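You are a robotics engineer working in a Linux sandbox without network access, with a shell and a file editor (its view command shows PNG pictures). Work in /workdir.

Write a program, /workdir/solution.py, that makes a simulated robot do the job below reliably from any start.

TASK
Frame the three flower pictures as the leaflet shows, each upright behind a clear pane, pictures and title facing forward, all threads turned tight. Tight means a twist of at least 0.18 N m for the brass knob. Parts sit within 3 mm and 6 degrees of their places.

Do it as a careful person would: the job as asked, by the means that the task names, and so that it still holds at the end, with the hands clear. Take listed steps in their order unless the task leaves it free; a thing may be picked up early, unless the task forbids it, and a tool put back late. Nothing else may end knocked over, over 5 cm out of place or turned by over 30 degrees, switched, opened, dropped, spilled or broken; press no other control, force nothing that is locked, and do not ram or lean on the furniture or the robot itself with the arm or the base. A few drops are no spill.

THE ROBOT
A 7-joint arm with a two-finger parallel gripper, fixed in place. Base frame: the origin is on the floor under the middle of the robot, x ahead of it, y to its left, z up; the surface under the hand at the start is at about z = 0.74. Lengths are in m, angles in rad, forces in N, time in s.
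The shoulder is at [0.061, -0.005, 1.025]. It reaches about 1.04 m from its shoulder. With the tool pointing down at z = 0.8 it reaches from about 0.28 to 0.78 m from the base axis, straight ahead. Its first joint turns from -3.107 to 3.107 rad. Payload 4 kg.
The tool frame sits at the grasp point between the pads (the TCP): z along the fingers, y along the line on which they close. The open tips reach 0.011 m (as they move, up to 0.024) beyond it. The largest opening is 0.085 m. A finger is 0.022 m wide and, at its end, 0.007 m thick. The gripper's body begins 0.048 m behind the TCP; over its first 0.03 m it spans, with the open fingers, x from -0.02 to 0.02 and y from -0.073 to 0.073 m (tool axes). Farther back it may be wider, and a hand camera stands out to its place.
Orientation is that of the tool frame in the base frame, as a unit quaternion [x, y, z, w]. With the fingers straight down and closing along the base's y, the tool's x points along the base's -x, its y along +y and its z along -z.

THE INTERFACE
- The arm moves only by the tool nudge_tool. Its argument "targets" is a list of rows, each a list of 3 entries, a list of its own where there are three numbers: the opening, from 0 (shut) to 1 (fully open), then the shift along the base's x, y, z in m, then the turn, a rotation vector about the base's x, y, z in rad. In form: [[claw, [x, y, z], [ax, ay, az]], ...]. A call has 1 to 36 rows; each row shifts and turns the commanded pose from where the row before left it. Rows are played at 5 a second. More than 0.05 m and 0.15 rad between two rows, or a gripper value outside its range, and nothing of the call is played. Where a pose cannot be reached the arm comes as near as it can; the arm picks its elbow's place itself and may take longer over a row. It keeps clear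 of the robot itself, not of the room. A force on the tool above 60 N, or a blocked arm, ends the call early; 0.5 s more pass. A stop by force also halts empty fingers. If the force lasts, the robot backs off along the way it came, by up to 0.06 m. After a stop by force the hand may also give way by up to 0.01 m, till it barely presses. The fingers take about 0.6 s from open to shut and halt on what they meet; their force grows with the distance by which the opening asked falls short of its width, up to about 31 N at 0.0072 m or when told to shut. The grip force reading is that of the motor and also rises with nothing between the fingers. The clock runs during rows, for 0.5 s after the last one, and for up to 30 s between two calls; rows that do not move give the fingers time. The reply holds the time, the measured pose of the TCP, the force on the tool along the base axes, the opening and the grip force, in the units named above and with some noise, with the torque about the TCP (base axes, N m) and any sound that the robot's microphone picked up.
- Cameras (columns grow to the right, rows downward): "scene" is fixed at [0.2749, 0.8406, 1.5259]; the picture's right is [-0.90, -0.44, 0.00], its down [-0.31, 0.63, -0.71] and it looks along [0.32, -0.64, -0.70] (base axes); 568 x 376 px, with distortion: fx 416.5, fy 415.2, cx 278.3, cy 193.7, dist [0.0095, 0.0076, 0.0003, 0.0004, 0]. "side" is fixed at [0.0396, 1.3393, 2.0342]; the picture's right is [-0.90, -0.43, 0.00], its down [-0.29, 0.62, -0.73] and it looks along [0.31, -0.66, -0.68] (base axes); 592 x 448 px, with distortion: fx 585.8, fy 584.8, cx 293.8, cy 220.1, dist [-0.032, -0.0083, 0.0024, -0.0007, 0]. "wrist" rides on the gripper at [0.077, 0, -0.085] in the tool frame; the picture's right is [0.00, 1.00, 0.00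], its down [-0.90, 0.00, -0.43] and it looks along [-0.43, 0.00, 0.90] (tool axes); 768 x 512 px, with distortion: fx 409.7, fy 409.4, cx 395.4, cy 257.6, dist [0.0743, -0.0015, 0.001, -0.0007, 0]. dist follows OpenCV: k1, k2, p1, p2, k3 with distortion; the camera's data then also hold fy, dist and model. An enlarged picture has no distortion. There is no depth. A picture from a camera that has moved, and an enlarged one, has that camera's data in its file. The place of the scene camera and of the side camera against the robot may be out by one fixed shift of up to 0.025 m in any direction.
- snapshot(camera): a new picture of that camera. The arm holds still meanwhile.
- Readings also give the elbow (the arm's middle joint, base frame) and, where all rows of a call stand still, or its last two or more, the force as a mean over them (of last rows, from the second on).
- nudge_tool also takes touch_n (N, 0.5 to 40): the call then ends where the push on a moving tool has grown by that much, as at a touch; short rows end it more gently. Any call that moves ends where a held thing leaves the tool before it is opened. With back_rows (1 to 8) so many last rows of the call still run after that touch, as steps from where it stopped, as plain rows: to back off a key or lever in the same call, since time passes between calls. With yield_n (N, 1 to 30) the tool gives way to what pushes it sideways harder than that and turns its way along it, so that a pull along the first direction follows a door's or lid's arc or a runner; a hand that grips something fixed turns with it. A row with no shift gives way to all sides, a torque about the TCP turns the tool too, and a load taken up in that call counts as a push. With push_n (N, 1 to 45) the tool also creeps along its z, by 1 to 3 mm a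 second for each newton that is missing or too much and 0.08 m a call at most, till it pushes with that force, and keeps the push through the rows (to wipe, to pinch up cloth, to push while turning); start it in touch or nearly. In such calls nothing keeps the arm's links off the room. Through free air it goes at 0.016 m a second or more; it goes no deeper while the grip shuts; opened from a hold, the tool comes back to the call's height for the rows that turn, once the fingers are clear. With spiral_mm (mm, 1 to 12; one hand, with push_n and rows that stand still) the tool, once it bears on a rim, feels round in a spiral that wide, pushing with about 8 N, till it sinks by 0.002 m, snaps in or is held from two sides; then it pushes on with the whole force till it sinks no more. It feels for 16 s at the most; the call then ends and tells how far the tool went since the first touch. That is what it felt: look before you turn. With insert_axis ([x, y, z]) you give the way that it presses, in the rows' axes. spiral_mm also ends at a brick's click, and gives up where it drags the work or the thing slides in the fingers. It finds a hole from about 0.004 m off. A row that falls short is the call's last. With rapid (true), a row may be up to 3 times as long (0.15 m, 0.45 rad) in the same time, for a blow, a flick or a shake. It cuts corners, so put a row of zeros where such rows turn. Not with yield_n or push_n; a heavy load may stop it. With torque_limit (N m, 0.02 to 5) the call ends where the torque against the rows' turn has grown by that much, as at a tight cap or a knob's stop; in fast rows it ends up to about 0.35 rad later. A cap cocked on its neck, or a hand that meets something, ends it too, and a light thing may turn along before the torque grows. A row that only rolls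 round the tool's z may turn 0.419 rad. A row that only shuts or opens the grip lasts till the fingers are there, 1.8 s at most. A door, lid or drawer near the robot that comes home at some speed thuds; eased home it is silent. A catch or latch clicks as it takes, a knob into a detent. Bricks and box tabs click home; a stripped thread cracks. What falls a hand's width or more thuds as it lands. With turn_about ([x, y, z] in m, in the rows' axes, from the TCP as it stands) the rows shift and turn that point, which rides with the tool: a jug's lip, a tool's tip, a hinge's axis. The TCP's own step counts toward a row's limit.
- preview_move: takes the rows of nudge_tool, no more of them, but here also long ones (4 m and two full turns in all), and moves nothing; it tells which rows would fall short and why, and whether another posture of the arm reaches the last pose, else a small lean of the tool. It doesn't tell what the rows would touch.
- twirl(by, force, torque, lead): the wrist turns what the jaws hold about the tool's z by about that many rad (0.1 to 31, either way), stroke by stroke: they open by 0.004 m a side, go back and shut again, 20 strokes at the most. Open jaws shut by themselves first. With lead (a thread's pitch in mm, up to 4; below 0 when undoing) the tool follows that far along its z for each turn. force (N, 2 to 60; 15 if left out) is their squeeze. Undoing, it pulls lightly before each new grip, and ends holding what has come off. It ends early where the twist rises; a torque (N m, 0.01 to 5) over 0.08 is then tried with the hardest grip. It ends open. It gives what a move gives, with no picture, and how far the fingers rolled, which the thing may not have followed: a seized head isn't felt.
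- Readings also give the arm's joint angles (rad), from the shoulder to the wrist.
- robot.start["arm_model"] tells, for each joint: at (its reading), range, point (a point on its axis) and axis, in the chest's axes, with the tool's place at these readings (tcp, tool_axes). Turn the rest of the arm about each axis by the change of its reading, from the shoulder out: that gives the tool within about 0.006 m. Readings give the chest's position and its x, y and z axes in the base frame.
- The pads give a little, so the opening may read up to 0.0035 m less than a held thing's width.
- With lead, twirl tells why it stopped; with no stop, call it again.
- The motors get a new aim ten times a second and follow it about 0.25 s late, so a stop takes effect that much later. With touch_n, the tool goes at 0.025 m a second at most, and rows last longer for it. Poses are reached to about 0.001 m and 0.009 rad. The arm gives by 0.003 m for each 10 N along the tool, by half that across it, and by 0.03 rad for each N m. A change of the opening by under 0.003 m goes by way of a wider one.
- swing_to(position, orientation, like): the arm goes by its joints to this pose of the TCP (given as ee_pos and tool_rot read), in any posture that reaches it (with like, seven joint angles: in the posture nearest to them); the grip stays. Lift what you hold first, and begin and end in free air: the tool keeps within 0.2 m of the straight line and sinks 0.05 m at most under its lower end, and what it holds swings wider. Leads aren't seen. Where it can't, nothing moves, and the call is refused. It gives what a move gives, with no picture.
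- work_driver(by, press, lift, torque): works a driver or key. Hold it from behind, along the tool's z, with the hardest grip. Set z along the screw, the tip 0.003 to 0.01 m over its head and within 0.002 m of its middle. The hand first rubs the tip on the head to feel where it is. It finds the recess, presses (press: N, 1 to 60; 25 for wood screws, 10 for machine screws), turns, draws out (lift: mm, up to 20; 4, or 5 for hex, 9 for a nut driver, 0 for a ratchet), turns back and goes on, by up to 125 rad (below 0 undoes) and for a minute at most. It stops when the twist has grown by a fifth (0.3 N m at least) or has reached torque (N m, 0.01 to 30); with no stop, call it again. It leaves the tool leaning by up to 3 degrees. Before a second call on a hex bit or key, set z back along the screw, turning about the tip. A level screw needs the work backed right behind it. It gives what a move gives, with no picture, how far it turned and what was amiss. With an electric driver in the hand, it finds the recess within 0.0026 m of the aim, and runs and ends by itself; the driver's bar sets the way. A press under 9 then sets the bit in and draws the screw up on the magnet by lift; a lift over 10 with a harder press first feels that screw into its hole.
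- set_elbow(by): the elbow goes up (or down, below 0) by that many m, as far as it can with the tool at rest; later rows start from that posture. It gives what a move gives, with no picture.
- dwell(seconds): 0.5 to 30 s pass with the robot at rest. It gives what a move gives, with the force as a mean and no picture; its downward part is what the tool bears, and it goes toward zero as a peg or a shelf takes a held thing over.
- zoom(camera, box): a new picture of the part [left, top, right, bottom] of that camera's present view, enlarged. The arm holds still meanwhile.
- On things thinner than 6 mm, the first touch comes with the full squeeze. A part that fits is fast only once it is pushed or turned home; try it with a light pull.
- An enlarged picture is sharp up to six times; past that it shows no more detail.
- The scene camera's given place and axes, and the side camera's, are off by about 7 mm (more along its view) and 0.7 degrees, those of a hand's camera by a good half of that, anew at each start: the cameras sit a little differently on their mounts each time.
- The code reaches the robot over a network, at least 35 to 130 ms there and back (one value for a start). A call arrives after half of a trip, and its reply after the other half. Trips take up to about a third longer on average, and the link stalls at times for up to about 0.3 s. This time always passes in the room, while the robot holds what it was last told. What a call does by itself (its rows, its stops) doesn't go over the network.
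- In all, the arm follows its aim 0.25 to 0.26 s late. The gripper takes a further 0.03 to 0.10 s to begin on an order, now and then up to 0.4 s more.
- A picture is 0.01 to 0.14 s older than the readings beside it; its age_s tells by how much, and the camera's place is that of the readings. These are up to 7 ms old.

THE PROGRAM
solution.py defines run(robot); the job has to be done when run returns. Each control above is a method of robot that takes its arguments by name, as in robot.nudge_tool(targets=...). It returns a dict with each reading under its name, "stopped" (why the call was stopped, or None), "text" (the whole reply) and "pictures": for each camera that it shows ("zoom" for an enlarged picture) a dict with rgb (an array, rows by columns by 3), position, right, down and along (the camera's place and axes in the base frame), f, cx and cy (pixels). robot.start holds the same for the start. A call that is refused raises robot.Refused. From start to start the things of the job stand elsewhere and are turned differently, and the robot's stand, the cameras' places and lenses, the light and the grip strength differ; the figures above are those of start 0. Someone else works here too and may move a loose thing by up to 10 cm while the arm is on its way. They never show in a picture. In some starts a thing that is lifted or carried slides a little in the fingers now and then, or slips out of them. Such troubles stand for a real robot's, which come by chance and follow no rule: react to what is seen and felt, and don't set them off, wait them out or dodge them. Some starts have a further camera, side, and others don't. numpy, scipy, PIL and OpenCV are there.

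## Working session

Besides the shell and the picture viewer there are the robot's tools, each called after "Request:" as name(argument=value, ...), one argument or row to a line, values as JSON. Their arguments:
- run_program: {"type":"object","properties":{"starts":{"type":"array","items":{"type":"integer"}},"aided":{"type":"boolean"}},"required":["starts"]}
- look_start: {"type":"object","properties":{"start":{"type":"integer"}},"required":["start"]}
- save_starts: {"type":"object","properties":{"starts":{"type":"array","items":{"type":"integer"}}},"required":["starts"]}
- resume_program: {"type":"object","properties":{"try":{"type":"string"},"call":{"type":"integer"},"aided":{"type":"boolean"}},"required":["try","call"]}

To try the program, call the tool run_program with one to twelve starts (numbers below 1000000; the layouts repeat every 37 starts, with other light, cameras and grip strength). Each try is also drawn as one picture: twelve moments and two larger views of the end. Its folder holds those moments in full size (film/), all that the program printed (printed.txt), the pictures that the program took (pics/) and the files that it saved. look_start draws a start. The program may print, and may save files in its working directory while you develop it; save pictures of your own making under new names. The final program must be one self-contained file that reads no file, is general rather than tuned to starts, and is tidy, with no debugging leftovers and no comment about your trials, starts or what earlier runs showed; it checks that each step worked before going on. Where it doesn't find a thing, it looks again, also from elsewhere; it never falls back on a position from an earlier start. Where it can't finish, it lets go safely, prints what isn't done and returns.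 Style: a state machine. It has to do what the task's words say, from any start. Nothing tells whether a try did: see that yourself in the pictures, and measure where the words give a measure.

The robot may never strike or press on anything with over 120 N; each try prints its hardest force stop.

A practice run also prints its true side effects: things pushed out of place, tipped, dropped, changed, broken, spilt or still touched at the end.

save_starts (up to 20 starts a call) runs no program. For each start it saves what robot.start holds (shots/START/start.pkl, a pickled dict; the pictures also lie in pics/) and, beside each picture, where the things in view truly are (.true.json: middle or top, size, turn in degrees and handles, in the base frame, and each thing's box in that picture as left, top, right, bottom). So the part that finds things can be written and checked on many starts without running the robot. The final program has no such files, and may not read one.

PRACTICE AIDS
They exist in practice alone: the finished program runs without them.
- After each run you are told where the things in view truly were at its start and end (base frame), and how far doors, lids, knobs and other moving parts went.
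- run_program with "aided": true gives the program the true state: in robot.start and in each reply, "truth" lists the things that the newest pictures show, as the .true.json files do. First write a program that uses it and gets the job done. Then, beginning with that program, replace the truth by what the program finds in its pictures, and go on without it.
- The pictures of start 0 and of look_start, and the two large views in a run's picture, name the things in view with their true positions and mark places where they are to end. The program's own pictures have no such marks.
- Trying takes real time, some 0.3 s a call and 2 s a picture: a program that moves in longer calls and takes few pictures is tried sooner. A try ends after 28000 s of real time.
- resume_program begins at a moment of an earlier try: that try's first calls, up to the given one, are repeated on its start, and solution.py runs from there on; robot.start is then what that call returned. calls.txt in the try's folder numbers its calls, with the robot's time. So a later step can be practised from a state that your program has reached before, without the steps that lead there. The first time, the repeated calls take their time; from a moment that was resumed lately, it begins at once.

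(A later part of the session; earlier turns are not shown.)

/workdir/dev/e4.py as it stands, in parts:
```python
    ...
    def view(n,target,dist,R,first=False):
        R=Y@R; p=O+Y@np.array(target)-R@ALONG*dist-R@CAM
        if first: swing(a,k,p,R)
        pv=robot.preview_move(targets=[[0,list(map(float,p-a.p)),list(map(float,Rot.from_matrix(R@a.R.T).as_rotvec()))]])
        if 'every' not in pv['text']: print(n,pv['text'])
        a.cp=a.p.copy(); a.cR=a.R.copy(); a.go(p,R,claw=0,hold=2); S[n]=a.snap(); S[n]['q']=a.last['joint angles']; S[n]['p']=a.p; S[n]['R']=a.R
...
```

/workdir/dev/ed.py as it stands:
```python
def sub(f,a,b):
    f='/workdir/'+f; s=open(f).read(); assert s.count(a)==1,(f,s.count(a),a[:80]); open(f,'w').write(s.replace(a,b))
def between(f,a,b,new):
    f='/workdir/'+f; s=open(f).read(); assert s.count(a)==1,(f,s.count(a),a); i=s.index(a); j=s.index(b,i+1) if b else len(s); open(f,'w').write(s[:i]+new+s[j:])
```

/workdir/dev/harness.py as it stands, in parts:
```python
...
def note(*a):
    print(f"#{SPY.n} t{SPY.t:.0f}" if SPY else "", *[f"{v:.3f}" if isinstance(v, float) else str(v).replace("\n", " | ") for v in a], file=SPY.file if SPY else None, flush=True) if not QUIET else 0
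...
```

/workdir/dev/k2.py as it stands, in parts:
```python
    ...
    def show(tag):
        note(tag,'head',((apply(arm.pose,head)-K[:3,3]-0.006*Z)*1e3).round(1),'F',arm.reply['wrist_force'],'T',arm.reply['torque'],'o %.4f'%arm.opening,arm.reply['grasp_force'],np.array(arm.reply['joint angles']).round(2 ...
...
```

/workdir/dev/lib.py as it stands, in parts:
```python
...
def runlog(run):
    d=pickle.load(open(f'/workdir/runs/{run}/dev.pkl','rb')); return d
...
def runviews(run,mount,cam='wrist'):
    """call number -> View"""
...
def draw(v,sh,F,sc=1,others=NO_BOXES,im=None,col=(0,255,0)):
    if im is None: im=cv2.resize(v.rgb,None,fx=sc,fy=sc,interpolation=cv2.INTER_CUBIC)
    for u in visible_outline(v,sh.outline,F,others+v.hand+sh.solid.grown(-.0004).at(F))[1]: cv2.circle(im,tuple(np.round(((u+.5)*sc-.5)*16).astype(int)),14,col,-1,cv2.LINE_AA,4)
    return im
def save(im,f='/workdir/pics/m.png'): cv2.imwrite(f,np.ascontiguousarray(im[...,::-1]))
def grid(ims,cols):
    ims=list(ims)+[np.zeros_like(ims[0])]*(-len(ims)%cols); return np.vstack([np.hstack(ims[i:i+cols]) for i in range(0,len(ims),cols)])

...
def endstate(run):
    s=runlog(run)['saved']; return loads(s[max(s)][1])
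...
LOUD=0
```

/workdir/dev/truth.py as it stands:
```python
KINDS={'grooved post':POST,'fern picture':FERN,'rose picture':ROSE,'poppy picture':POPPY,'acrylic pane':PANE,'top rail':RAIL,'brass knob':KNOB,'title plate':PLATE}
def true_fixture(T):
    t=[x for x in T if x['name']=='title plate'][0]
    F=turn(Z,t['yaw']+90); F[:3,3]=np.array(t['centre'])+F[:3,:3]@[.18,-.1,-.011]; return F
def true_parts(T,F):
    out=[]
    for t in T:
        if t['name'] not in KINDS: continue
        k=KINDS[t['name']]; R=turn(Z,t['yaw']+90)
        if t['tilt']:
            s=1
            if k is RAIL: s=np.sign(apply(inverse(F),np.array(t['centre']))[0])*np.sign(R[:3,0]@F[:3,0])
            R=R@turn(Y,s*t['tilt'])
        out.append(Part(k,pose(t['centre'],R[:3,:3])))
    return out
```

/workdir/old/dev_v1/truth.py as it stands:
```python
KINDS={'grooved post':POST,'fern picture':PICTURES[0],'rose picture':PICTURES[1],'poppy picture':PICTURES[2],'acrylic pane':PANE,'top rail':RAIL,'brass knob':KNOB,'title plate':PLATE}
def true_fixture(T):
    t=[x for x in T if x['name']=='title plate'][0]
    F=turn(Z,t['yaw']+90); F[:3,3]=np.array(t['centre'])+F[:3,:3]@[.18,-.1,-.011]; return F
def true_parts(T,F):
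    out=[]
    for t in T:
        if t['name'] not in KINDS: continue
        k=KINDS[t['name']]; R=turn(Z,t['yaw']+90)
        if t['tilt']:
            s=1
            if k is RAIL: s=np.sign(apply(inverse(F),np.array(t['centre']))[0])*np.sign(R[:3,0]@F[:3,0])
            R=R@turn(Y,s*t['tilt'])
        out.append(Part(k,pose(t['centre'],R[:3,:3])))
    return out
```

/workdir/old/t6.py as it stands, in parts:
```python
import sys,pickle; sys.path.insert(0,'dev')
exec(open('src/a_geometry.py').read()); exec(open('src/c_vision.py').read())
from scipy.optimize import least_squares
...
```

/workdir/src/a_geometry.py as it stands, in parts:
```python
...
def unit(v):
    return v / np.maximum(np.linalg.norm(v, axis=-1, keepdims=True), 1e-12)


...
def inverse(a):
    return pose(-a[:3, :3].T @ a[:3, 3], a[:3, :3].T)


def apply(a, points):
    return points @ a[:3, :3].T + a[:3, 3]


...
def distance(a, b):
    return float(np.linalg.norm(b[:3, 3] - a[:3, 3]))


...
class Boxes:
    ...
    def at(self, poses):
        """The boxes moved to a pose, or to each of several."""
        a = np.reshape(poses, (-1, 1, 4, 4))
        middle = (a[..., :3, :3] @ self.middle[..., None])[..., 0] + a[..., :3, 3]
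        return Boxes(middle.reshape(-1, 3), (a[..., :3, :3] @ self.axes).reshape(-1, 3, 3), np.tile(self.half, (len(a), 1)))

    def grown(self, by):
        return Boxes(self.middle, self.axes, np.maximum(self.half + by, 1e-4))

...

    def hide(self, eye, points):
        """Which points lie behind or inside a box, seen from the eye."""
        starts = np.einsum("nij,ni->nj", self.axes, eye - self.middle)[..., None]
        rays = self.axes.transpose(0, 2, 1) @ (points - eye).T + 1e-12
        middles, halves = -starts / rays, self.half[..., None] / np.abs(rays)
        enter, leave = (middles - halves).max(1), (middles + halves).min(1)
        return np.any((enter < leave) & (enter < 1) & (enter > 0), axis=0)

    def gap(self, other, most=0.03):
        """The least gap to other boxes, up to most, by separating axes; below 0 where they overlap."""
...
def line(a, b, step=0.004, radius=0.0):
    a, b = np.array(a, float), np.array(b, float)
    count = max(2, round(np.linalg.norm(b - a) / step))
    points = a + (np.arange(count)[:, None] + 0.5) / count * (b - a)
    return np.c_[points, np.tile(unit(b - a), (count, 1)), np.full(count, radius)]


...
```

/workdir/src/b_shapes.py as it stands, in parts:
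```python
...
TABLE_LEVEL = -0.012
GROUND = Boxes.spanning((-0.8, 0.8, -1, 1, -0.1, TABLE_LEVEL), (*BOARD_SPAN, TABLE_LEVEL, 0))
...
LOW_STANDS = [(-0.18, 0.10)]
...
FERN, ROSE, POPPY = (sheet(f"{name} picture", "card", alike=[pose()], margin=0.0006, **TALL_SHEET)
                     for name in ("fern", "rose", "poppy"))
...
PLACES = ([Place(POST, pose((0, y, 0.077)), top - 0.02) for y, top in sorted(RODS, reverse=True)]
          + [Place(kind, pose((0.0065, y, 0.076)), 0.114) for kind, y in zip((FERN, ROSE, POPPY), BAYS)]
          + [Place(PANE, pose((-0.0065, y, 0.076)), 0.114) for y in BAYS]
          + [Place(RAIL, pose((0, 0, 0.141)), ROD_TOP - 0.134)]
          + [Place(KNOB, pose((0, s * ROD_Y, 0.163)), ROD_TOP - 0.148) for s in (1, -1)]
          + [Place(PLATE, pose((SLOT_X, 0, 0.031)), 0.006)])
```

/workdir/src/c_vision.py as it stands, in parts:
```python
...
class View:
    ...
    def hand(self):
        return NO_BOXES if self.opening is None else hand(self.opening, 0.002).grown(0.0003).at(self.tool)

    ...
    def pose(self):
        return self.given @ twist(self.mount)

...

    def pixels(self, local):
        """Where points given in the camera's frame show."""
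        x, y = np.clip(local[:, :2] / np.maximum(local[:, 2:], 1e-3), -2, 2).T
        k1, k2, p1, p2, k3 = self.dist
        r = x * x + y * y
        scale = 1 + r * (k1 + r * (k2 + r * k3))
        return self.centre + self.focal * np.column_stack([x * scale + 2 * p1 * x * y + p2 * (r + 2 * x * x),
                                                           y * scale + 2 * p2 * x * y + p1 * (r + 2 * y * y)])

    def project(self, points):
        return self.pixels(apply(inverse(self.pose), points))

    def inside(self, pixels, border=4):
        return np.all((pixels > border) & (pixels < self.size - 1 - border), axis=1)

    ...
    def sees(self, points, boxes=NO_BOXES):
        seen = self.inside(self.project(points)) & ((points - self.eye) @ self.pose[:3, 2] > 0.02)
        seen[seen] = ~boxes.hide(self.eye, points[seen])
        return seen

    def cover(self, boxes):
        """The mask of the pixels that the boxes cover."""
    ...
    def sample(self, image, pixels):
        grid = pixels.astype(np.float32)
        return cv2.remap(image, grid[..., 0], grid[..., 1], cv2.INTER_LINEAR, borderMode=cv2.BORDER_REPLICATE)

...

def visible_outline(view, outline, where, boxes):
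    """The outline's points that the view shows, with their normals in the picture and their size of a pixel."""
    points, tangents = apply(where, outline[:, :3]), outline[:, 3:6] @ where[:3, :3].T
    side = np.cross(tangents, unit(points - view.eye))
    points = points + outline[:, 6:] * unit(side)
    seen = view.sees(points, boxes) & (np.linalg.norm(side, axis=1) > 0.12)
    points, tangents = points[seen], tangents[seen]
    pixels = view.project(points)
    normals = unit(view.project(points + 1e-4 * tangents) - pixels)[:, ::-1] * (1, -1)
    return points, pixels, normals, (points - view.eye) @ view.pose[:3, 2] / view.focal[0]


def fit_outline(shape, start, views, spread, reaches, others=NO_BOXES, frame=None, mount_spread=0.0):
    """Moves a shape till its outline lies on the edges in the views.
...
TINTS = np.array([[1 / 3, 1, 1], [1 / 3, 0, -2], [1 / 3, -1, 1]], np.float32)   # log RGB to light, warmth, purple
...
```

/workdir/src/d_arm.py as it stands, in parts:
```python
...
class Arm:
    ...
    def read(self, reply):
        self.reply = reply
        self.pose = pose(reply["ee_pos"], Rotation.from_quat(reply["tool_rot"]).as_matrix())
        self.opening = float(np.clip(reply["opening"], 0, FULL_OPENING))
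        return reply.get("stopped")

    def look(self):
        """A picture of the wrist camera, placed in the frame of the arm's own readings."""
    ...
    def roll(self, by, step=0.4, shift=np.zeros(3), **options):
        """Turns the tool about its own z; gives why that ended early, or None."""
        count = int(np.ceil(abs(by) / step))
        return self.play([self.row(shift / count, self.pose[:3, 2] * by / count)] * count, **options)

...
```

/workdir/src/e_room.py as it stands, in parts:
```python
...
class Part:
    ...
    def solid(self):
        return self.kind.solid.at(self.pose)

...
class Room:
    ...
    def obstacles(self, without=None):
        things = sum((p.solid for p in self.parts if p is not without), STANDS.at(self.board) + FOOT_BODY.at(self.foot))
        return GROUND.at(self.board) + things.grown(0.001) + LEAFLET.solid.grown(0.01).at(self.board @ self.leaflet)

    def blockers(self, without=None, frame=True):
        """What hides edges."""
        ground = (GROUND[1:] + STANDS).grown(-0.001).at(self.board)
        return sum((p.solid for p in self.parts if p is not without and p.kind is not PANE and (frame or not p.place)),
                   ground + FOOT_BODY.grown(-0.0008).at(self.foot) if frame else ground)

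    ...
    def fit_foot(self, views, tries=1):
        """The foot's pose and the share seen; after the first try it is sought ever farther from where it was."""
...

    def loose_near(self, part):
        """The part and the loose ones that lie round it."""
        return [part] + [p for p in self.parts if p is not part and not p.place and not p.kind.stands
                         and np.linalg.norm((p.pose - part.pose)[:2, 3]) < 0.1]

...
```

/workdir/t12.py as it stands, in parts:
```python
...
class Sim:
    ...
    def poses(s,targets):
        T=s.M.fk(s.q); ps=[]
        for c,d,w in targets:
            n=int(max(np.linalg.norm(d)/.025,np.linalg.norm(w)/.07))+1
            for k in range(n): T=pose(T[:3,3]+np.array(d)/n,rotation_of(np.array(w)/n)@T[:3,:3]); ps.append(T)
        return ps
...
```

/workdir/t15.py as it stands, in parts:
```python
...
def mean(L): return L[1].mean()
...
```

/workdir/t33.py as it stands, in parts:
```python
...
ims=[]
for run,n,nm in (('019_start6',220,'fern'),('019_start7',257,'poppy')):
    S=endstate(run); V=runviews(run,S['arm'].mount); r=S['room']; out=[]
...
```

```bash
cd /workdir && for s in 0 1 3 4 6 7 8 9 10 19; do echo "--- $s"; grep -E "SETBACK" runs/019_start$s/notes.txt | grep -E "left the tool|slipped" | cut -c1-130 | head -5; done; python - <<'EOF'
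exec(open('dev/lib.py').read())
S=runlog('019_start6'); 
for c in S['log']:
    if c[0] in (219,220,221): print(c[0],c[1],c[3]['text'][:600]); 
t=[c for c in S['log'] if c[3].get('truth')][-1][3]['truth']
for x in t: print(x)
EOF
```

```text
--- 0
--- 1
#124 t303 SETBACK in carry the arm was stopped in row 1: the held thing left the tool; the commanded pose is now the measured one
--- 3
--- 4
#545 t950 SETBACK in tighten the knob slipped out of the fingers
--- 6
#220 t514 SETBACK in carry the arm was stopped in row 13: the held thing left the tool; the commanded pose is now the measured one
--- 7
#60 t142 SETBACK in carry the arm was stopped in row 6: the held thing left the tool; the commanded pose is now the measured one
#257 t489 SETBACK in carry the arm was stopped in row 36: the held thing left the tool; the commanded pose is now the measured one
--- 8
--- 9
#60 t158 SETBACK in try_again the post slipped out of the fingers
#113 t286 SETBACK in carry the arm was stopped in row 15: the held thing left the tool; the commanded pose is now the measured one
--- 10
#122 t245 SETBACK in carry the arm was stopped in row 13: the held thing left the tool; the commanded pose is now the measured one
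#169 t353 SETBACK in carry the arm was stopped in row 8: the held thing left the tool; the commanded pose is now the measured one
#245 t515 SETBACK in carry the arm was stopped in row 17: the held thing left the tool; the commanded pose is now the measured one
--- 19
219 preview_move every row is in reach
220 nudge_tool time: 513.9
ee_pos: [0.4607, 0.6822, 0.9488]
tool_rot: [0.906, 0.129, 0.317, -0.249]
wrist_force: [1.4, 0.1, 0.6]
torque: [-0.02, 0.11, 0.08]
opening: 0.0
grasp_force: 21.7
joint angles: [1.265, 0.803, 0.255, 1.318, 0.311, 0.258, -1.148]
elbow: [0.1526, 0.2878, 1.3148]
joints allow a turn about the tool's z of: [2.967, -4.887]
chest position: [0.0001, -0.0002, 1.0248]
chest axes: [[1.0, -0.0001, 0.0], [0.0001, 1.0, 0.0], [0.0, 0.0, 1.0]]
stopped in row 13: the held thing left the tool; the commanded pose is now the measured one
221 snapshot taken
{'name': 'grooved post', 'centre': [0.565, 0.323, 0.829], 'size': [0.022, 0.028, 0.114], 'yaw': -90.0, 'tilt': 0, 'foot_top_z': [0.772, 0.886]}
{'name': 'grooved post', 'centre': [0.565, 0.227, 0.829], 'size': [0.022, 0.028, 0.114], 'yaw': -90.0, 'tilt': 0, 'foot_top_z': [0.772, 0.886]}
{'name': 'grooved post', 'centre': [0.565, 0.131, 0.829], 'size': [0.022, 0.028, 0.114], 'yaw': -90.0, 'tilt': 0, 'foot_top_z': [0.772, 0.886]}
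{'name': 'grooved post', 'centre': [0.564, 0.42, 0.829], 'size': [0.022, 0.028, 0.114], 'yaw': -90.0, 'tilt': 0, 'foot_top_z': [0.772, 0.886]}
{'name': 'fern picture', 'centre': [0.487, 0.677, 0.76], 'size': [0.081, 0.003, 0.112], 'yaw': -80.0, 'tilt': 92, 'foot_top_z': [0.74, 0.781]}
{'name': 'acrylic pane', 'centre': [0.525, -0.015, 0.808], 'size': [0.081, 0.003, 0.112], 'yaw': -90.0, 'tilt': 0, 'foot_top_z': [0.752, 0.864]}
{'name': 'rose picture', 'centre': [0.385, 0.545, 0.808], 'size': [0.081, 0.003, 0.112], 'yaw': -90.0, 'tilt': 0, 'foot_top_z': [0.752, 0.864]}
{'name': 'acrylic pane', 'centre': [0.58, -0.015, 0.808], 'size': [0.081, 0.003, 0.112], 'yaw': -90.0, 'tilt': 0, 'foot_top_z': [0.752, 0.864]}
{'name': 'poppy picture', 'centre': [0.605, 0.535, 0.808], 'size': [0.081, 0.003, 0.112], 'yaw': -90.0, 'tilt': 0, 'foot_top_z': [0.752, 0.864]}
{'name': 'acrylic pane', 'centre': [0.635, -0.015, 0.808], 'size': [0.081, 0.003, 0.112], 'yaw': -90.0, 'tilt': 0, 'foot_top_z': [0.752, 0.864]}
{'name': 'top rail', 'centre': [0.46, 0.275, 0.759], 'size': [0.324, 0.032, 0.014], 'yaw': -90.0, 'tilt': 0, 'foot_top_z': [0.752, 0.766]}
{'name': 'title plate', 'centre': [0.385, 0.375, 0.763], 'size': [0.07, 0.003, 0.022], 'yaw': -90.0, 'tilt': 0, 'foot_top_z': [0.752, 0.774]}
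{'name': 'brass knob', 'centre': [0.689, 0.092, 0.755], 'size': [0.026, 0.026, 0.03], 'yaw': 20.0, 'tilt': 0, 'foot_top_z': [0.74, 0.77]}
{'name': 'brass knob', 'centre': [0.312, 0.284, 0.755], 'size': [0.026, 0.026, 0.03], 'yaw': -66.0, 'tilt': 0, 'foot_top_z': [0.74, 0.77]}
{'name': 'frame foot', 'centre': [0.557, 0.275, 0.831], 'size': [0.34, 0.084, 0.158], 'yaw': -90.0, 'tilt': 0, 'foot_top_z': [0.752, 0.91]}
{'name': 'framing board', 'centre': [0.505, 0.275, 0.753], 'size': [0.82, 0.34, 0.026], 'yaw': -90.0, 'tilt': 0, 'foot_top_z': [0.74, 0.766]}
```

```bash
cd /workdir
cat > /tmp/e2.py <<'EOF'
exec(open('/workdir/dev/ed.py').read())
c='src/c_vision.py'
sub(c,'''def visible_outline(view, outline, where, boxes):''','''DIRECTIONS = 12     # of edges in a picture that are told apart


class EdgeMap:
    """The straight edges of one view, for a quick and rough test of many poses."""

    def __init__(self, view):
        self.view, covered = view, view.cover(view.hand.grown(0.002)) > 0
        image = 2 * view.log - view.log.mean(2, keepdims=True)
        across_x, across_y = (cv2.Sobel(image, -1, dx, 1 - dx, scale=1 / 8) for dx in (1, 0))
        strengths = []
        for direction in np.arange(DIRECTIONS) * np.pi / DIRECTIONS:
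            x, y, stroke = np.cos(direction), np.sin(direction), np.zeros((13, 13), np.uint8)
            cv2.line(stroke, *(np.round(16 * (6 + s * np.array([x, y]))).astype(int) for s in (-6, 6)), 255, 1, cv2.LINE_AA, 4)
            slope = cv2.filter2D(across_y * np.float32(x) - across_x * np.float32(y), -1, np.float32(stroke / stroke.sum()))
            strengths.append(np.linalg.norm(slope, axis=2))
        strengths = np.array(strengths)
        strengths = np.clip(strengths / 0.05 - 0.2, 0, 1) * (strengths > 0.85 * strengths.max(0))
        self.maps = np.array([cv2.blur(cv2.dilate(layer, np.ones((3, 3))), (3, 3)) for layer in strengths], np.float32)
        self.maps[:, covered] = self.maps[:, [0, -1]] = self.maps[:, :, [0, -1]] = UNSEEN
        finder = cv2.createLineSegmentDetector()
        found = [finder.detect(np.uint8(np.clip(128 + 200 * (tint - np.median(tint)), 0, 255)))[0]
                 for tint in np.moveaxis(view.log @ TINTS[:, :2] * (0.6, 1), 2, 0)]
        ends = np.vstack([np.empty((0, 2, 2))] + [pieces.reshape(-1, 2, 2) for pieces in found if pieces is not None])
        column, row = np.clip(ends.mean(1), 0, view.size - 1).astype(int).T
        self.pieces = ends[(np.linalg.norm(ends[:, 1] - ends[:, 0], axis=1) > 25) & ~covered[row, column]]

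    def support(self, starts, stops):
        """From 0 to 1 for each straight line in space: how much of it lies on edges."""
        a, b = self.view.project(starts), self.view.project(stops)
        direction = np.round(np.arctan2(*(b - a).T[::-1]) * DIRECTIONS / np.pi).astype(int) % DIRECTIONS
        column, row = np.clip(a + np.linspace(0.08, 0.92, 8)[:, None, None] * (b - a) + 0.5, 0, self.view.size - 1).astype(int).T
        return self.maps[direction[:, None], row, column].mean(1)


def visible_outline(view, outline, where, boxes):''')
sub(c,'''DIRECTIONS = 12     # of edges in a picture that are told apart
''','''DIRECTIONS = 12     # of edges in a picture that are told apart
UNSEEN = 0.3        # the support for an edge where a view does not show it
''')
sub(c,'''    def inside(self, pixels, border=4):''','''    def rays(self, pixels):
        """The directions in which these pixels look."""
        local = np.c_[(pixels - self.centre) / self.focal, np.ones(len(pixels))]
        for _ in range(5):
            local[:, :2] += (pixels - self.pixels(local)) / self.focal
        return local @ self.pose[:3, :3].T

    def inside(self, pixels, border=4):''')
EOF
python /tmp/e2.py; cat > t39.py <<'EOF'
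exec(open('dev/lib.py').read())
ims=[]
for run,n,nm in (('019_start6',220,'fern'),('019_start7',257,'poppy')):
    S=endstate(run); V=runviews(run,S['arm'].mount); r=S['room']; out=[]
    for k,v in V.items():
        t=[x for x in v.truth if nm in x['name']]
        if k>n and t:
            c=np.array(t[0]['centre']); u=v.project(c[None])[0]
            if v.inside(u[None],60)[0] and len(out)<1:
                t0=time.time(); m=EdgeMap(v); print(k,len(m.pieces),time.time()-t0)
                im=v.rgb.copy()
                for a,b in m.pieces: cv2.line(im,tuple(a.astype(int)),tuple(b.astype(int)),(0,255,0),1)
                out.append(1); ims+=[im,np.repeat((m.maps.max(0)*255).astype(np.uint8)[...,None],3,2)]
save(grid(ims,2))
EOF
python t39.py
```

```text
224 153 1.6891026496887207
262 208 1.5819146633148193
```

View /workdir/pics/m.png

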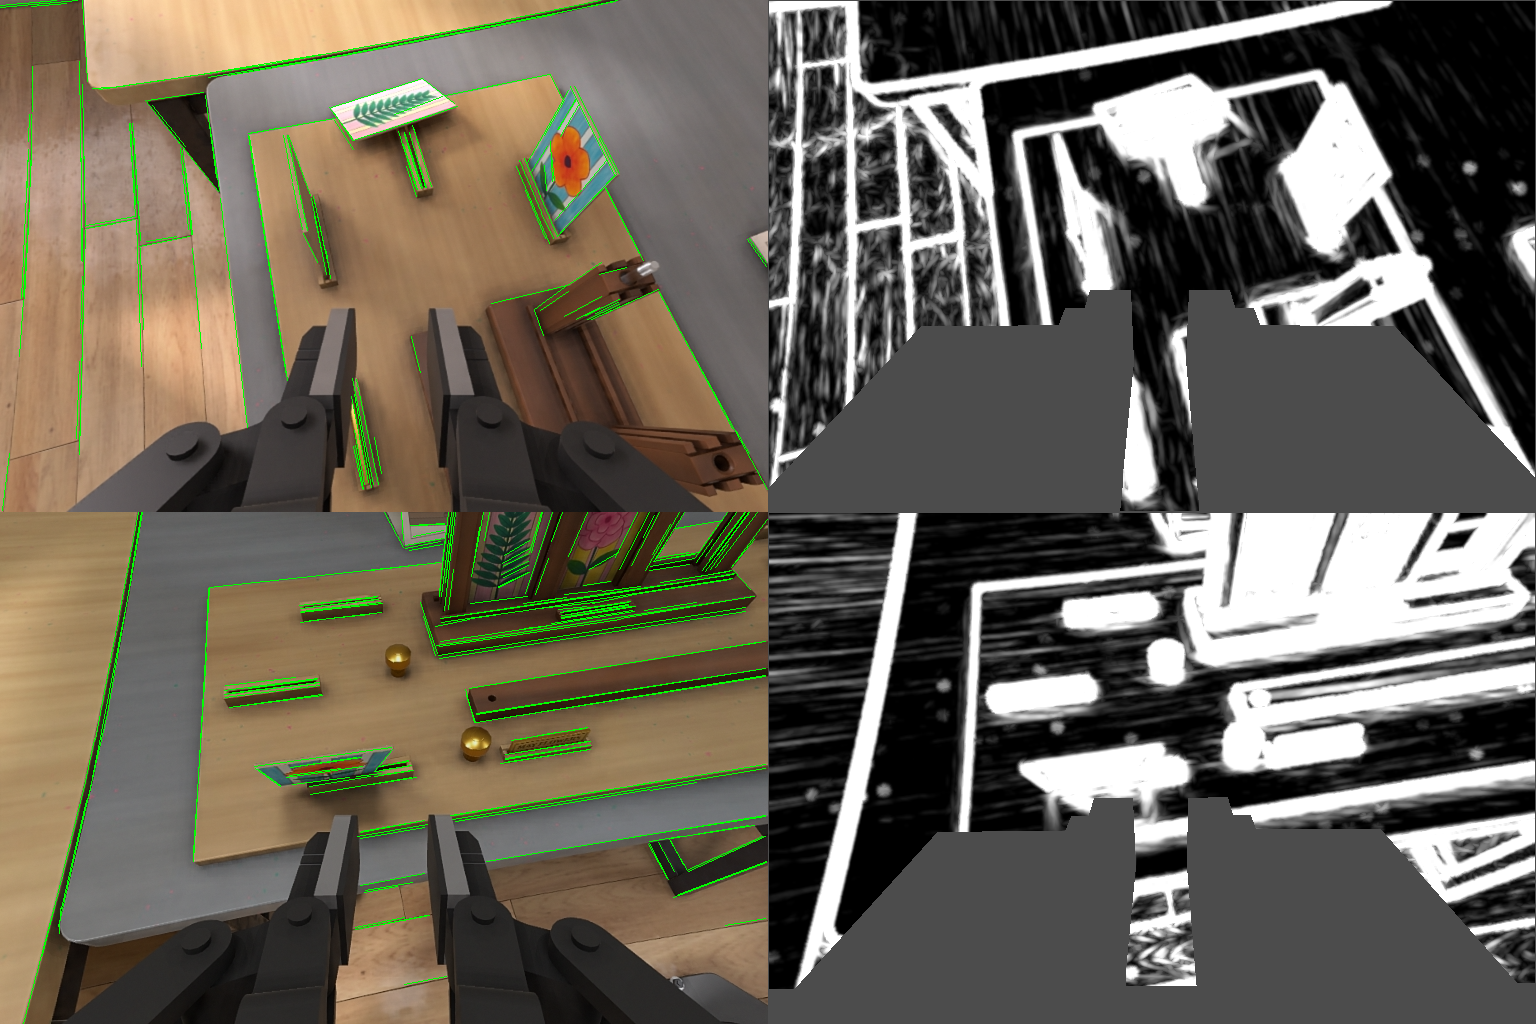

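```bash
cd /workdir && cat > /tmp/e3.py <<'EOF'
exec(open('/workdir/dev/ed.py').read())
c='src/c_vision.py'
between(c,'''class EdgeMap:''','''def visible_outline''','''def stroke(direction, half):
    """A small picture of a straight line through its middle."""
    image, reach = np.zeros((2 * half + 1,) * 2, np.uint8), half * np.array([np.cos(direction), np.sin(direction)])
    return cv2.line(image, *(np.round(half + s * reach).astype(int) for s in (-1, 1)), 1)


class EdgeMap:
    """The straight edges of one view, for a quick and rough test of many poses."""

    def __init__(self, view):
        self.view, covered = view, view.cover(view.hand.grown(0.002)) > 0
        image, strengths, crests = 2 * view.log - view.log.mean(2, keepdims=True), [], []
        rightward, downward = (cv2.Sobel(image, -1, dx, 1 - dx, scale=1 / 8) for dx in (1, 0))
        for direction in np.arange(DIRECTIONS) * np.pi / DIRECTIONS:
            along = np.float32(stroke(direction, 4))
            slope = cv2.filter2D(cv2.addWeighted(downward, np.cos(direction), rightward, -np.sin(direction), 0), -1, along / along.sum())
            strengths.append(cv2.sqrt(cv2.transform(slope * slope, np.ones((1, 3)))))
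            crests.append(strengths[-1] >= cv2.dilate(strengths[-1], stroke(direction + np.pi / 2, 2)))
        strengths = np.array(strengths)
        strengths = np.clip(strengths / 0.04 - 0.2, 0, 1) * (crests & (strengths > 0.9 * strengths.max(0)))
        self.maps = np.array([cv2.blur(cv2.dilate(layer, np.ones((5, 5))), (3, 3)) for layer in strengths])
        self.maps[:, covered] = self.maps[:, [0, -1]] = self.maps[:, :, [0, -1]] = UNSEEN
        finder = cv2.createLineSegmentDetector()
        found = [finder.detect(np.uint8(np.clip(128 + 200 * (tint - np.median(tint)), 0, 255)))[0]
                 for tint in np.moveaxis(view.log @ TINTS[:, :2] * (0.6, 1), 2, 0)]
        ends = np.vstack([np.empty((0, 2, 2))] + [pieces.reshape(-1, 2, 2) for pieces in found if pieces is not None])
        column, row = np.clip(ends.mean(1), 0, view.size - 1).astype(int).T
        self.pieces = ends[(np.linalg.norm(ends[:, 1] - ends[:, 0], axis=1) > 25) & ~covered[row, column]]

    def support(self, starts, stops):
        """From 0 to 1 for each straight line in space: how much of it lies on edges."""
        a, b = self.view.project(starts), self.view.project(stops)
        direction = np.round(np.arctan2(*(b - a).T[::-1]) * DIRECTIONS / np.pi).astype(int) % DIRECTIONS
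        column, row = np.clip(a + np.linspace(0.08, 0.92, 8)[:, None, None] * (b - a) + 0.5, 0, self.view.size - 1).astype(int).T
        return self.maps[direction[:, None], row, column].mean(1)


def edges_in_space(maps, levels, lengths, wanted):
    """Where between these levels the other views place each view's straight pieces: (support, start, stop), the best first."""
    found = []
    for edge_map in maps:
        eye, others = edge_map.view.eye, [other for other in maps if other is not edge_map]
        for rays in edge_map.view.rays(edge_map.pieces.reshape(-1, 2)).reshape(-1, 2, 3):
            starts, stops = eye + rays[:, None] * ((levels - eye[2]) / np.minimum(rays[:, 2:], -0.05))[..., None]
            spans = np.linalg.norm(starts[:, None] - stops, axis=2)
            i, j = np.nonzero((spans > lengths[0]) & (spans < lengths[1]) & wanted(starts)[:, None] & wanted(stops))
            if len(i):
                support = sum(other.support(starts[i], stops[j]) for other in others) / len(others)
                found.append((support.max(), starts[i[support.argmax()]], stops[j[support.argmax()]]))
    return sorted(found, key=lambda edge: -edge[0])


def sheets_along(size, start, stop):
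    """The poses, finely spaced, of a sheet of this size that has the line from start to stop on one of its edges."""
    along, length, poses = unit(stop - start), np.linalg.norm(stop - start), []
    level, rolls = unit(np.cross(Z + 0.01 * X, along)), np.radians(np.arange(0, 360, 3))[:, None]
    inward = np.cos(rolls) * level + np.sin(rolls) * np.cross(along, level)
    for side, other in ((1, 2), (2, 1)):
        sheets = np.tile(np.eye(4), (len(rolls), 1, 1))
        sheets[:, :3, side], sheets[:, :3, other], sheets[:, :3, 3] = along, inward, (start + stop + size[other] * inward) / 2
        sheets[:, :3, 0] = np.cross(sheets[:, :3, 1], sheets[:, :3, 2])
        slack = (size[side] - length) / 2 + 0.003
        poses += [pose(slide * along) @ sheets for slide in np.arange(-slack, slack + 0.002, 0.004)]
    return np.vstack(poses)


def sheet_corners(size, poses):
    return poses[:, None, :3, 3] + np.einsum("nij,kj->nki", poses[:, :3, :3], size / 2 * ((0, 1, 1), (0, 1, -1), (0, -1, -1), (0, -1, 1)))


def sheet_support(maps, size, poses):
    """From 0 to 1 for each pose of a sheet: how well all its four edges show."""
    corners = sheet_corners(size, poses)
    lines = corners.reshape(-1, 3), np.roll(corners, 1, axis=1).reshape(-1, 3)
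    return np.sqrt(sum(edge_map.support(*lines) for edge_map in maps) / len(maps)).reshape(-1, 4).mean(1) ** 2


''')
a='src/a_geometry.py'
sub(a,'''    def hide(self, eye, points):''','''    def hold(self, points):
        """Which points lie inside a box."""
        local = np.einsum("nij,nki->nkj", self.axes, points - self.middle[:, None])
        return np.any(np.all(np.abs(local) < self.half[:, None], axis=2), axis=0)

    def hide(self, eye, points):''')
e='src/e_room.py'
sub(e,'''    def loose_near(self, part):''','''    def find_fallen(self, kind, views, near):
        """The likely poses of a sheet that has come to rest anyhow about a point, with the shares of them that are seen."""
        maps, things, ground = [view.edge_map for view in views], self.obstacles()[2:], GROUND.grown(-0.003).at(self.board)
        levels, taken = self.board[2, 3] + np.arange(TABLE_LEVEL, 0.17, 0.003), things.grown(0.001)
        edges = edges_in_space(maps, levels, (0.018, kind.size.max() + 0.004),
                               lambda points: np.linalg.norm((points - near)[:, :2], axis=1) < 0.3)
        edges = [(start, stop) for _, start, stop in edges if taken.hold(np.linspace(start, stop, 5)).mean() < 0.7]
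        rough = []
        for start, stop in edges[:80]:
            poses = sheets_along(kind.size, start, stop)
            poses = poses[~ground.hold(sheet_corners(kind.size, poses).reshape(-1, 3)).reshape(-1, 4).any(1)]
            support = sheet_support(maps, kind.size, poses)
            rough += [(support[i], poses[i]) for i in np.argsort(-support)[:40] if kind.solid.at(poses[i]).gap(things) > -0.004][:1]
        fits = []
        for support, start in sorted(rough, key=lambda found: -found[0])[:25]:
            if all(distance(start, where) > 0.005 for where, _ in fits):
                where, share = fit_outline(kind, start, views, [0.004] * 3 + [0.06] * 3, [0.005, 0.003, 0.002, 0.001, 0.001], self.blockers())
                note("  fallen?", support, share, apply(inverse(self.board), where[:3, 3]), where[2, :3], kind.solid.at(where).gap(things)) if LOUD else 0
                if kind.solid.at(where).gap(things) > -0.003:
                    fits.append((where, share))
        return sorted(fits, key=lambda fit: -fit[1])

    def loose_near(self, part):''')
sub(c,'''    def pixels(self, local):''','''    @functools.cached_property
    def edge_map(self):
        return EdgeMap(self)

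    def pixels(self, local):''')
EOF
python /tmp/e3.py; cat > t39.py <<'EOF'
exec(open('dev/lib.py').read())
ims=[]; LOUD=1
for run,n,nm,kind in (('019_start6',220,'fern',FERN),('019_start7',257,'poppy',POPPY)):
    S=endstate(run); V=runviews(run,S['arm'].mount); r=S['room']; vs=[]
    for k,v in V.items():
        t=[x for x in v.truth if nm in x['name']]
        if k>n and t:
            c=np.array(t[0]['centre']); u=v.project(c[None])[0]
            if v.inside(u[None],40)[0] and v.sees(c[None],v.hand)[0] and len(vs)<4: vs.append(v)
    t0=time.time(); [v.edge_map for v in vs]; print('maps',time.time()-t0)
    t0=time.time(); fits=r.find_fallen(kind,vs,c+(.05,.05,0)); print(run,'true',apply(inverse(r.board),c),time.time()-t0)
    for v in vs:
        im=draw(v,kind,fits[0][0],1,r.blockers()); u=v.project(c[None])[0]
        x0,y0=np.clip(u[0]-190,0,768-380).astype(int),np.clip(u[1]-150,0,512-300).astype(int); ims.append(im[y0:y0+300,x0:x0+380])
save(grid(ims,4))
EOF
python t39.py
```

```text
maps 1.2542226314544678
   fallen? 0.99565464 0.816 [-0.078  0.401  0.01 ] [ 0.909 -0.416  0.031] -0.000
   fallen? 0.90819186 0.792 [-0.078  0.402  0.009] [-0.909  0.417  0.03 ] -0.000
   fallen? 0.89160377 0.788 [-0.078  0.402  0.009] [-0.909  0.417  0.03 ] -0.000
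   fallen? 0.89117205 0.630 [-0.08   0.41   0.006] [-0.856  0.518  0.005] 0.003
   fallen? 0.8906847 0.784 [-0.078  0.402  0.009] [-0.909  0.417  0.03 ] -0.000
   fallen? 0.7262521 0.339 [0.026 0.479 0.015] [0.732 0.682 0.002] 0.030
   fallen? 0.7157011 0.318 [0.022 0.479 0.015] [-0.732  0.681  0.002] 0.030
   fallen? 0.70787835 0.505 [-0.076  0.394  0.012] [ 0.946  0.319 -0.063] -0.002
   fallen? 0.7075733 0.514 [-0.183  0.272  0.057] [ 0.052  0.011 -0.999] -0.005
019_start6 true [-0.078  0.402  0.009] 6.876439094543457
maps 1.0892748832702637
   fallen? 0.88503075 0.958 [-0.203  0.293  0.064] [ 0.411 -0.075 -0.909] -0.005
   fallen? 0.83962524 0.953 [-0.203  0.293  0.064] [0.411 0.075 0.909] -0.005
   fallen? 0.83681005 0.937 [-0.203  0.293  0.064] [-0.414  0.073 -0.907] -0.005
   fallen? 0.77210146 0.544 [-0.203  0.293  0.063] [-0.411  0.098 -0.906] -0.007
   fallen? 0.7645231 0.564 [-0.2    0.291  0.064] [ 0.482 -0.041 -0.875] -0.003
   fallen? 0.7521376 0.343 [-0.06   0.101  0.06 ] [-0.76   0.641 -0.109] 0.001
   fallen? 0.7004783 0.000 [-0.154  0.095 -0.05 ] [-0.536  0.    -0.844] 0.001
   fallen? 0.67529684 0.000 [-0.149  0.096 -0.061] [-0.491  0.    -0.871] 0.010
   fallen? 0.6718593 0.000 [-0.144  0.272 -0.052] [-0.491  0.    -0.871] 0.001
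   fallen? 0.6569094 0.000 [-0.144  0.265 -0.052] [ 0.491 -0.    -0.871] 0.001
   fallen? 0.65508467 0.000 [-0.147  0.087 -0.059] [ 0.536 -0.    -0.844] 0.010
   fallen? 0.6369493 0.576 [-0.165  0.097  0.046] [-0.612  0.79  -0.01 ] -0.001
   fallen? 0.5962608 0.320 [-0.207  0.117  0.045] [0.546 0.837 0.025] 0.000
   fallen? 0.5949991 0.190 [-0.016  0.259  0.053] [0.793 0.004 0.61 ] 0.004
019_start7 true [-0.203  0.294  0.064] 9.164247989654541
```

```bash
cd /workdir && cat > t40.py <<'EOF'
exec(open('dev/lib.py').read())
ims=[]
for run in ('019_start0','019_start3','019_start8','019_start9','019_start10'):
    d=runlog(run); S=endstate(run); V=runviews(run,S['arm'].mount); r=S['room']
    where=r.board@pose((*LOW_STANDS[0],.011)); row=[]
    last=max(k for k,v in d['saved'].items() if v[0]=='grasp')
    z,y=np.meshgrid(np.linspace(.013,-.013,52),np.linspace(.038,-.038,152),indexing='ij'); P=apply(where,np.stack([0*y-.0015,y,z],-1))
    c=[(-where[:3,0]@unit(v.eye-where[:3,3]),k) for k,v in V.items() if k<=last and v.sees(P.reshape(-1,3)[::50],v.hand).mean()>.9]
    c=[k for s,k in c if s>.3]; c=c[:3]+c[-1:]
    for k in c:
        v=V[k]; im=v.sample(v.rgb,v.project(P.reshape(-1,3)).reshape(52,152,2)); row.append(cv2.resize(im,None,fx=2,fy=2,interpolation=cv2.INTER_CUBIC)); print(run,k,round(np.linalg.norm(v.eye-where[:3,3]),2),round(-where[:3,0]@unit(v.eye-where[:3,3]),2))
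    where=r.foot@PLACES[-1].pose; P=apply(where,np.stack([0*y-.0015,y,z],-1)); v=V[max(V)-3] if max(V)-3 in V else V[sorted(V)[-2]]
    row+= [np.zeros_like(row[0])]*(4-len(row)); row.append(cv2.resize(v.sample(v.rgb,v.project(P.reshape(-1,3)).reshape(52,152,2)),None,fx=2,fy=2,interpolation=cv2.INTER_CUBIC))
    ims+=row
save(grid(ims,5))
EOF
python t40.py
```

```text
019_start0 20 0.42 0.62
019_start0 135 0.4 0.4
019_start0 198 0.31 0.31
019_start0 531 0.19 0.52
019_start3 22 0.34 0.63
019_start3 203 0.32 0.32
019_start3 528 0.19 0.53
019_start3 528 0.19 0.53
019_start8 20 0.37 0.5
019_start8 101 0.41 0.42
019_start8 236 0.31 0.32
019_start8 564 0.19 0.47
019_start9 20 0.37 0.5
019_start9 28 0.35 0.51
019_start9 573 0.19 0.54
019_start9 634 0.19 0.32Traceback (most recent call last):
  File "/workdir/t40.py", line 13, in <module>
    row+= [np.zeros_like(row[0])]*(4-len(row)); row.append(cv2.resize(v.sample(v.rgb,v.project(P.reshape(-1,3)).reshape(52,152,2)),None,fx=2,fy=2,interpolation=cv2.INTER_CUBIC))
                         ~~~^^^
IndexError: list index out of range
```

View /workdir/pics/m.png

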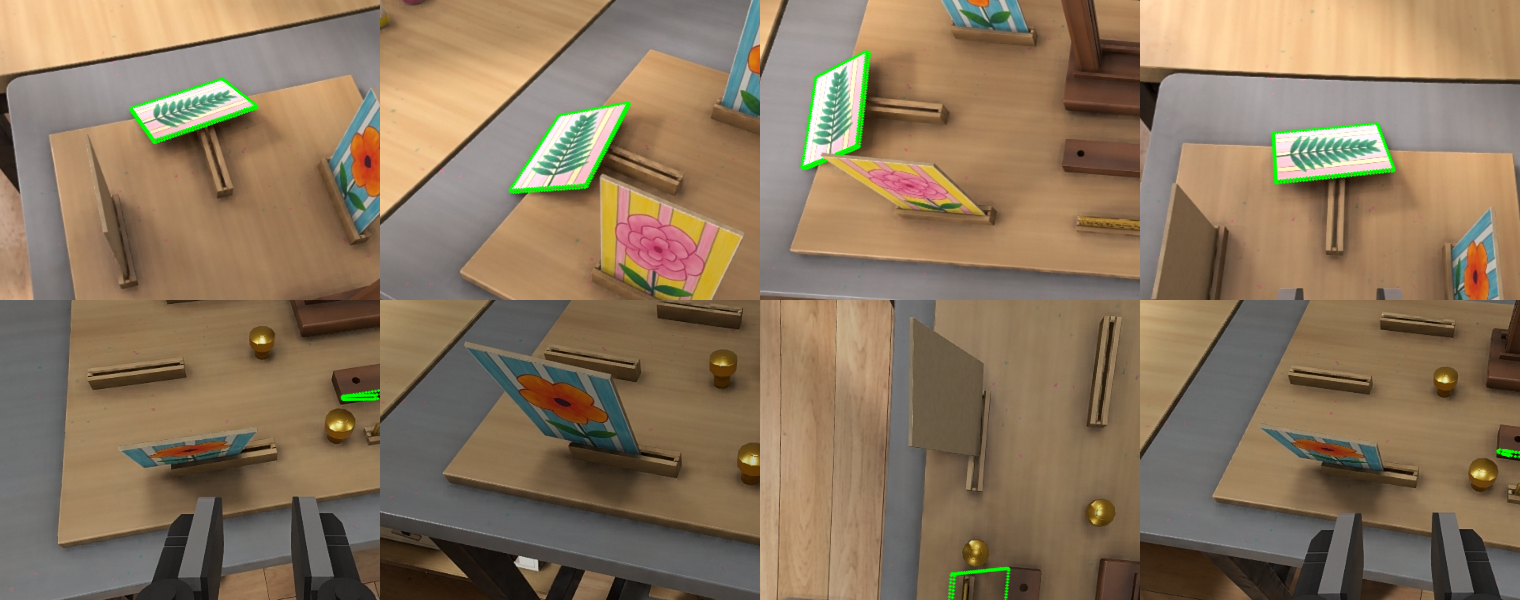

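```bash
cd /workdir && sed -i "s/,'019_start10')/)/" t40.py && python t40.py >/dev/null
```

```text
(no output)
```

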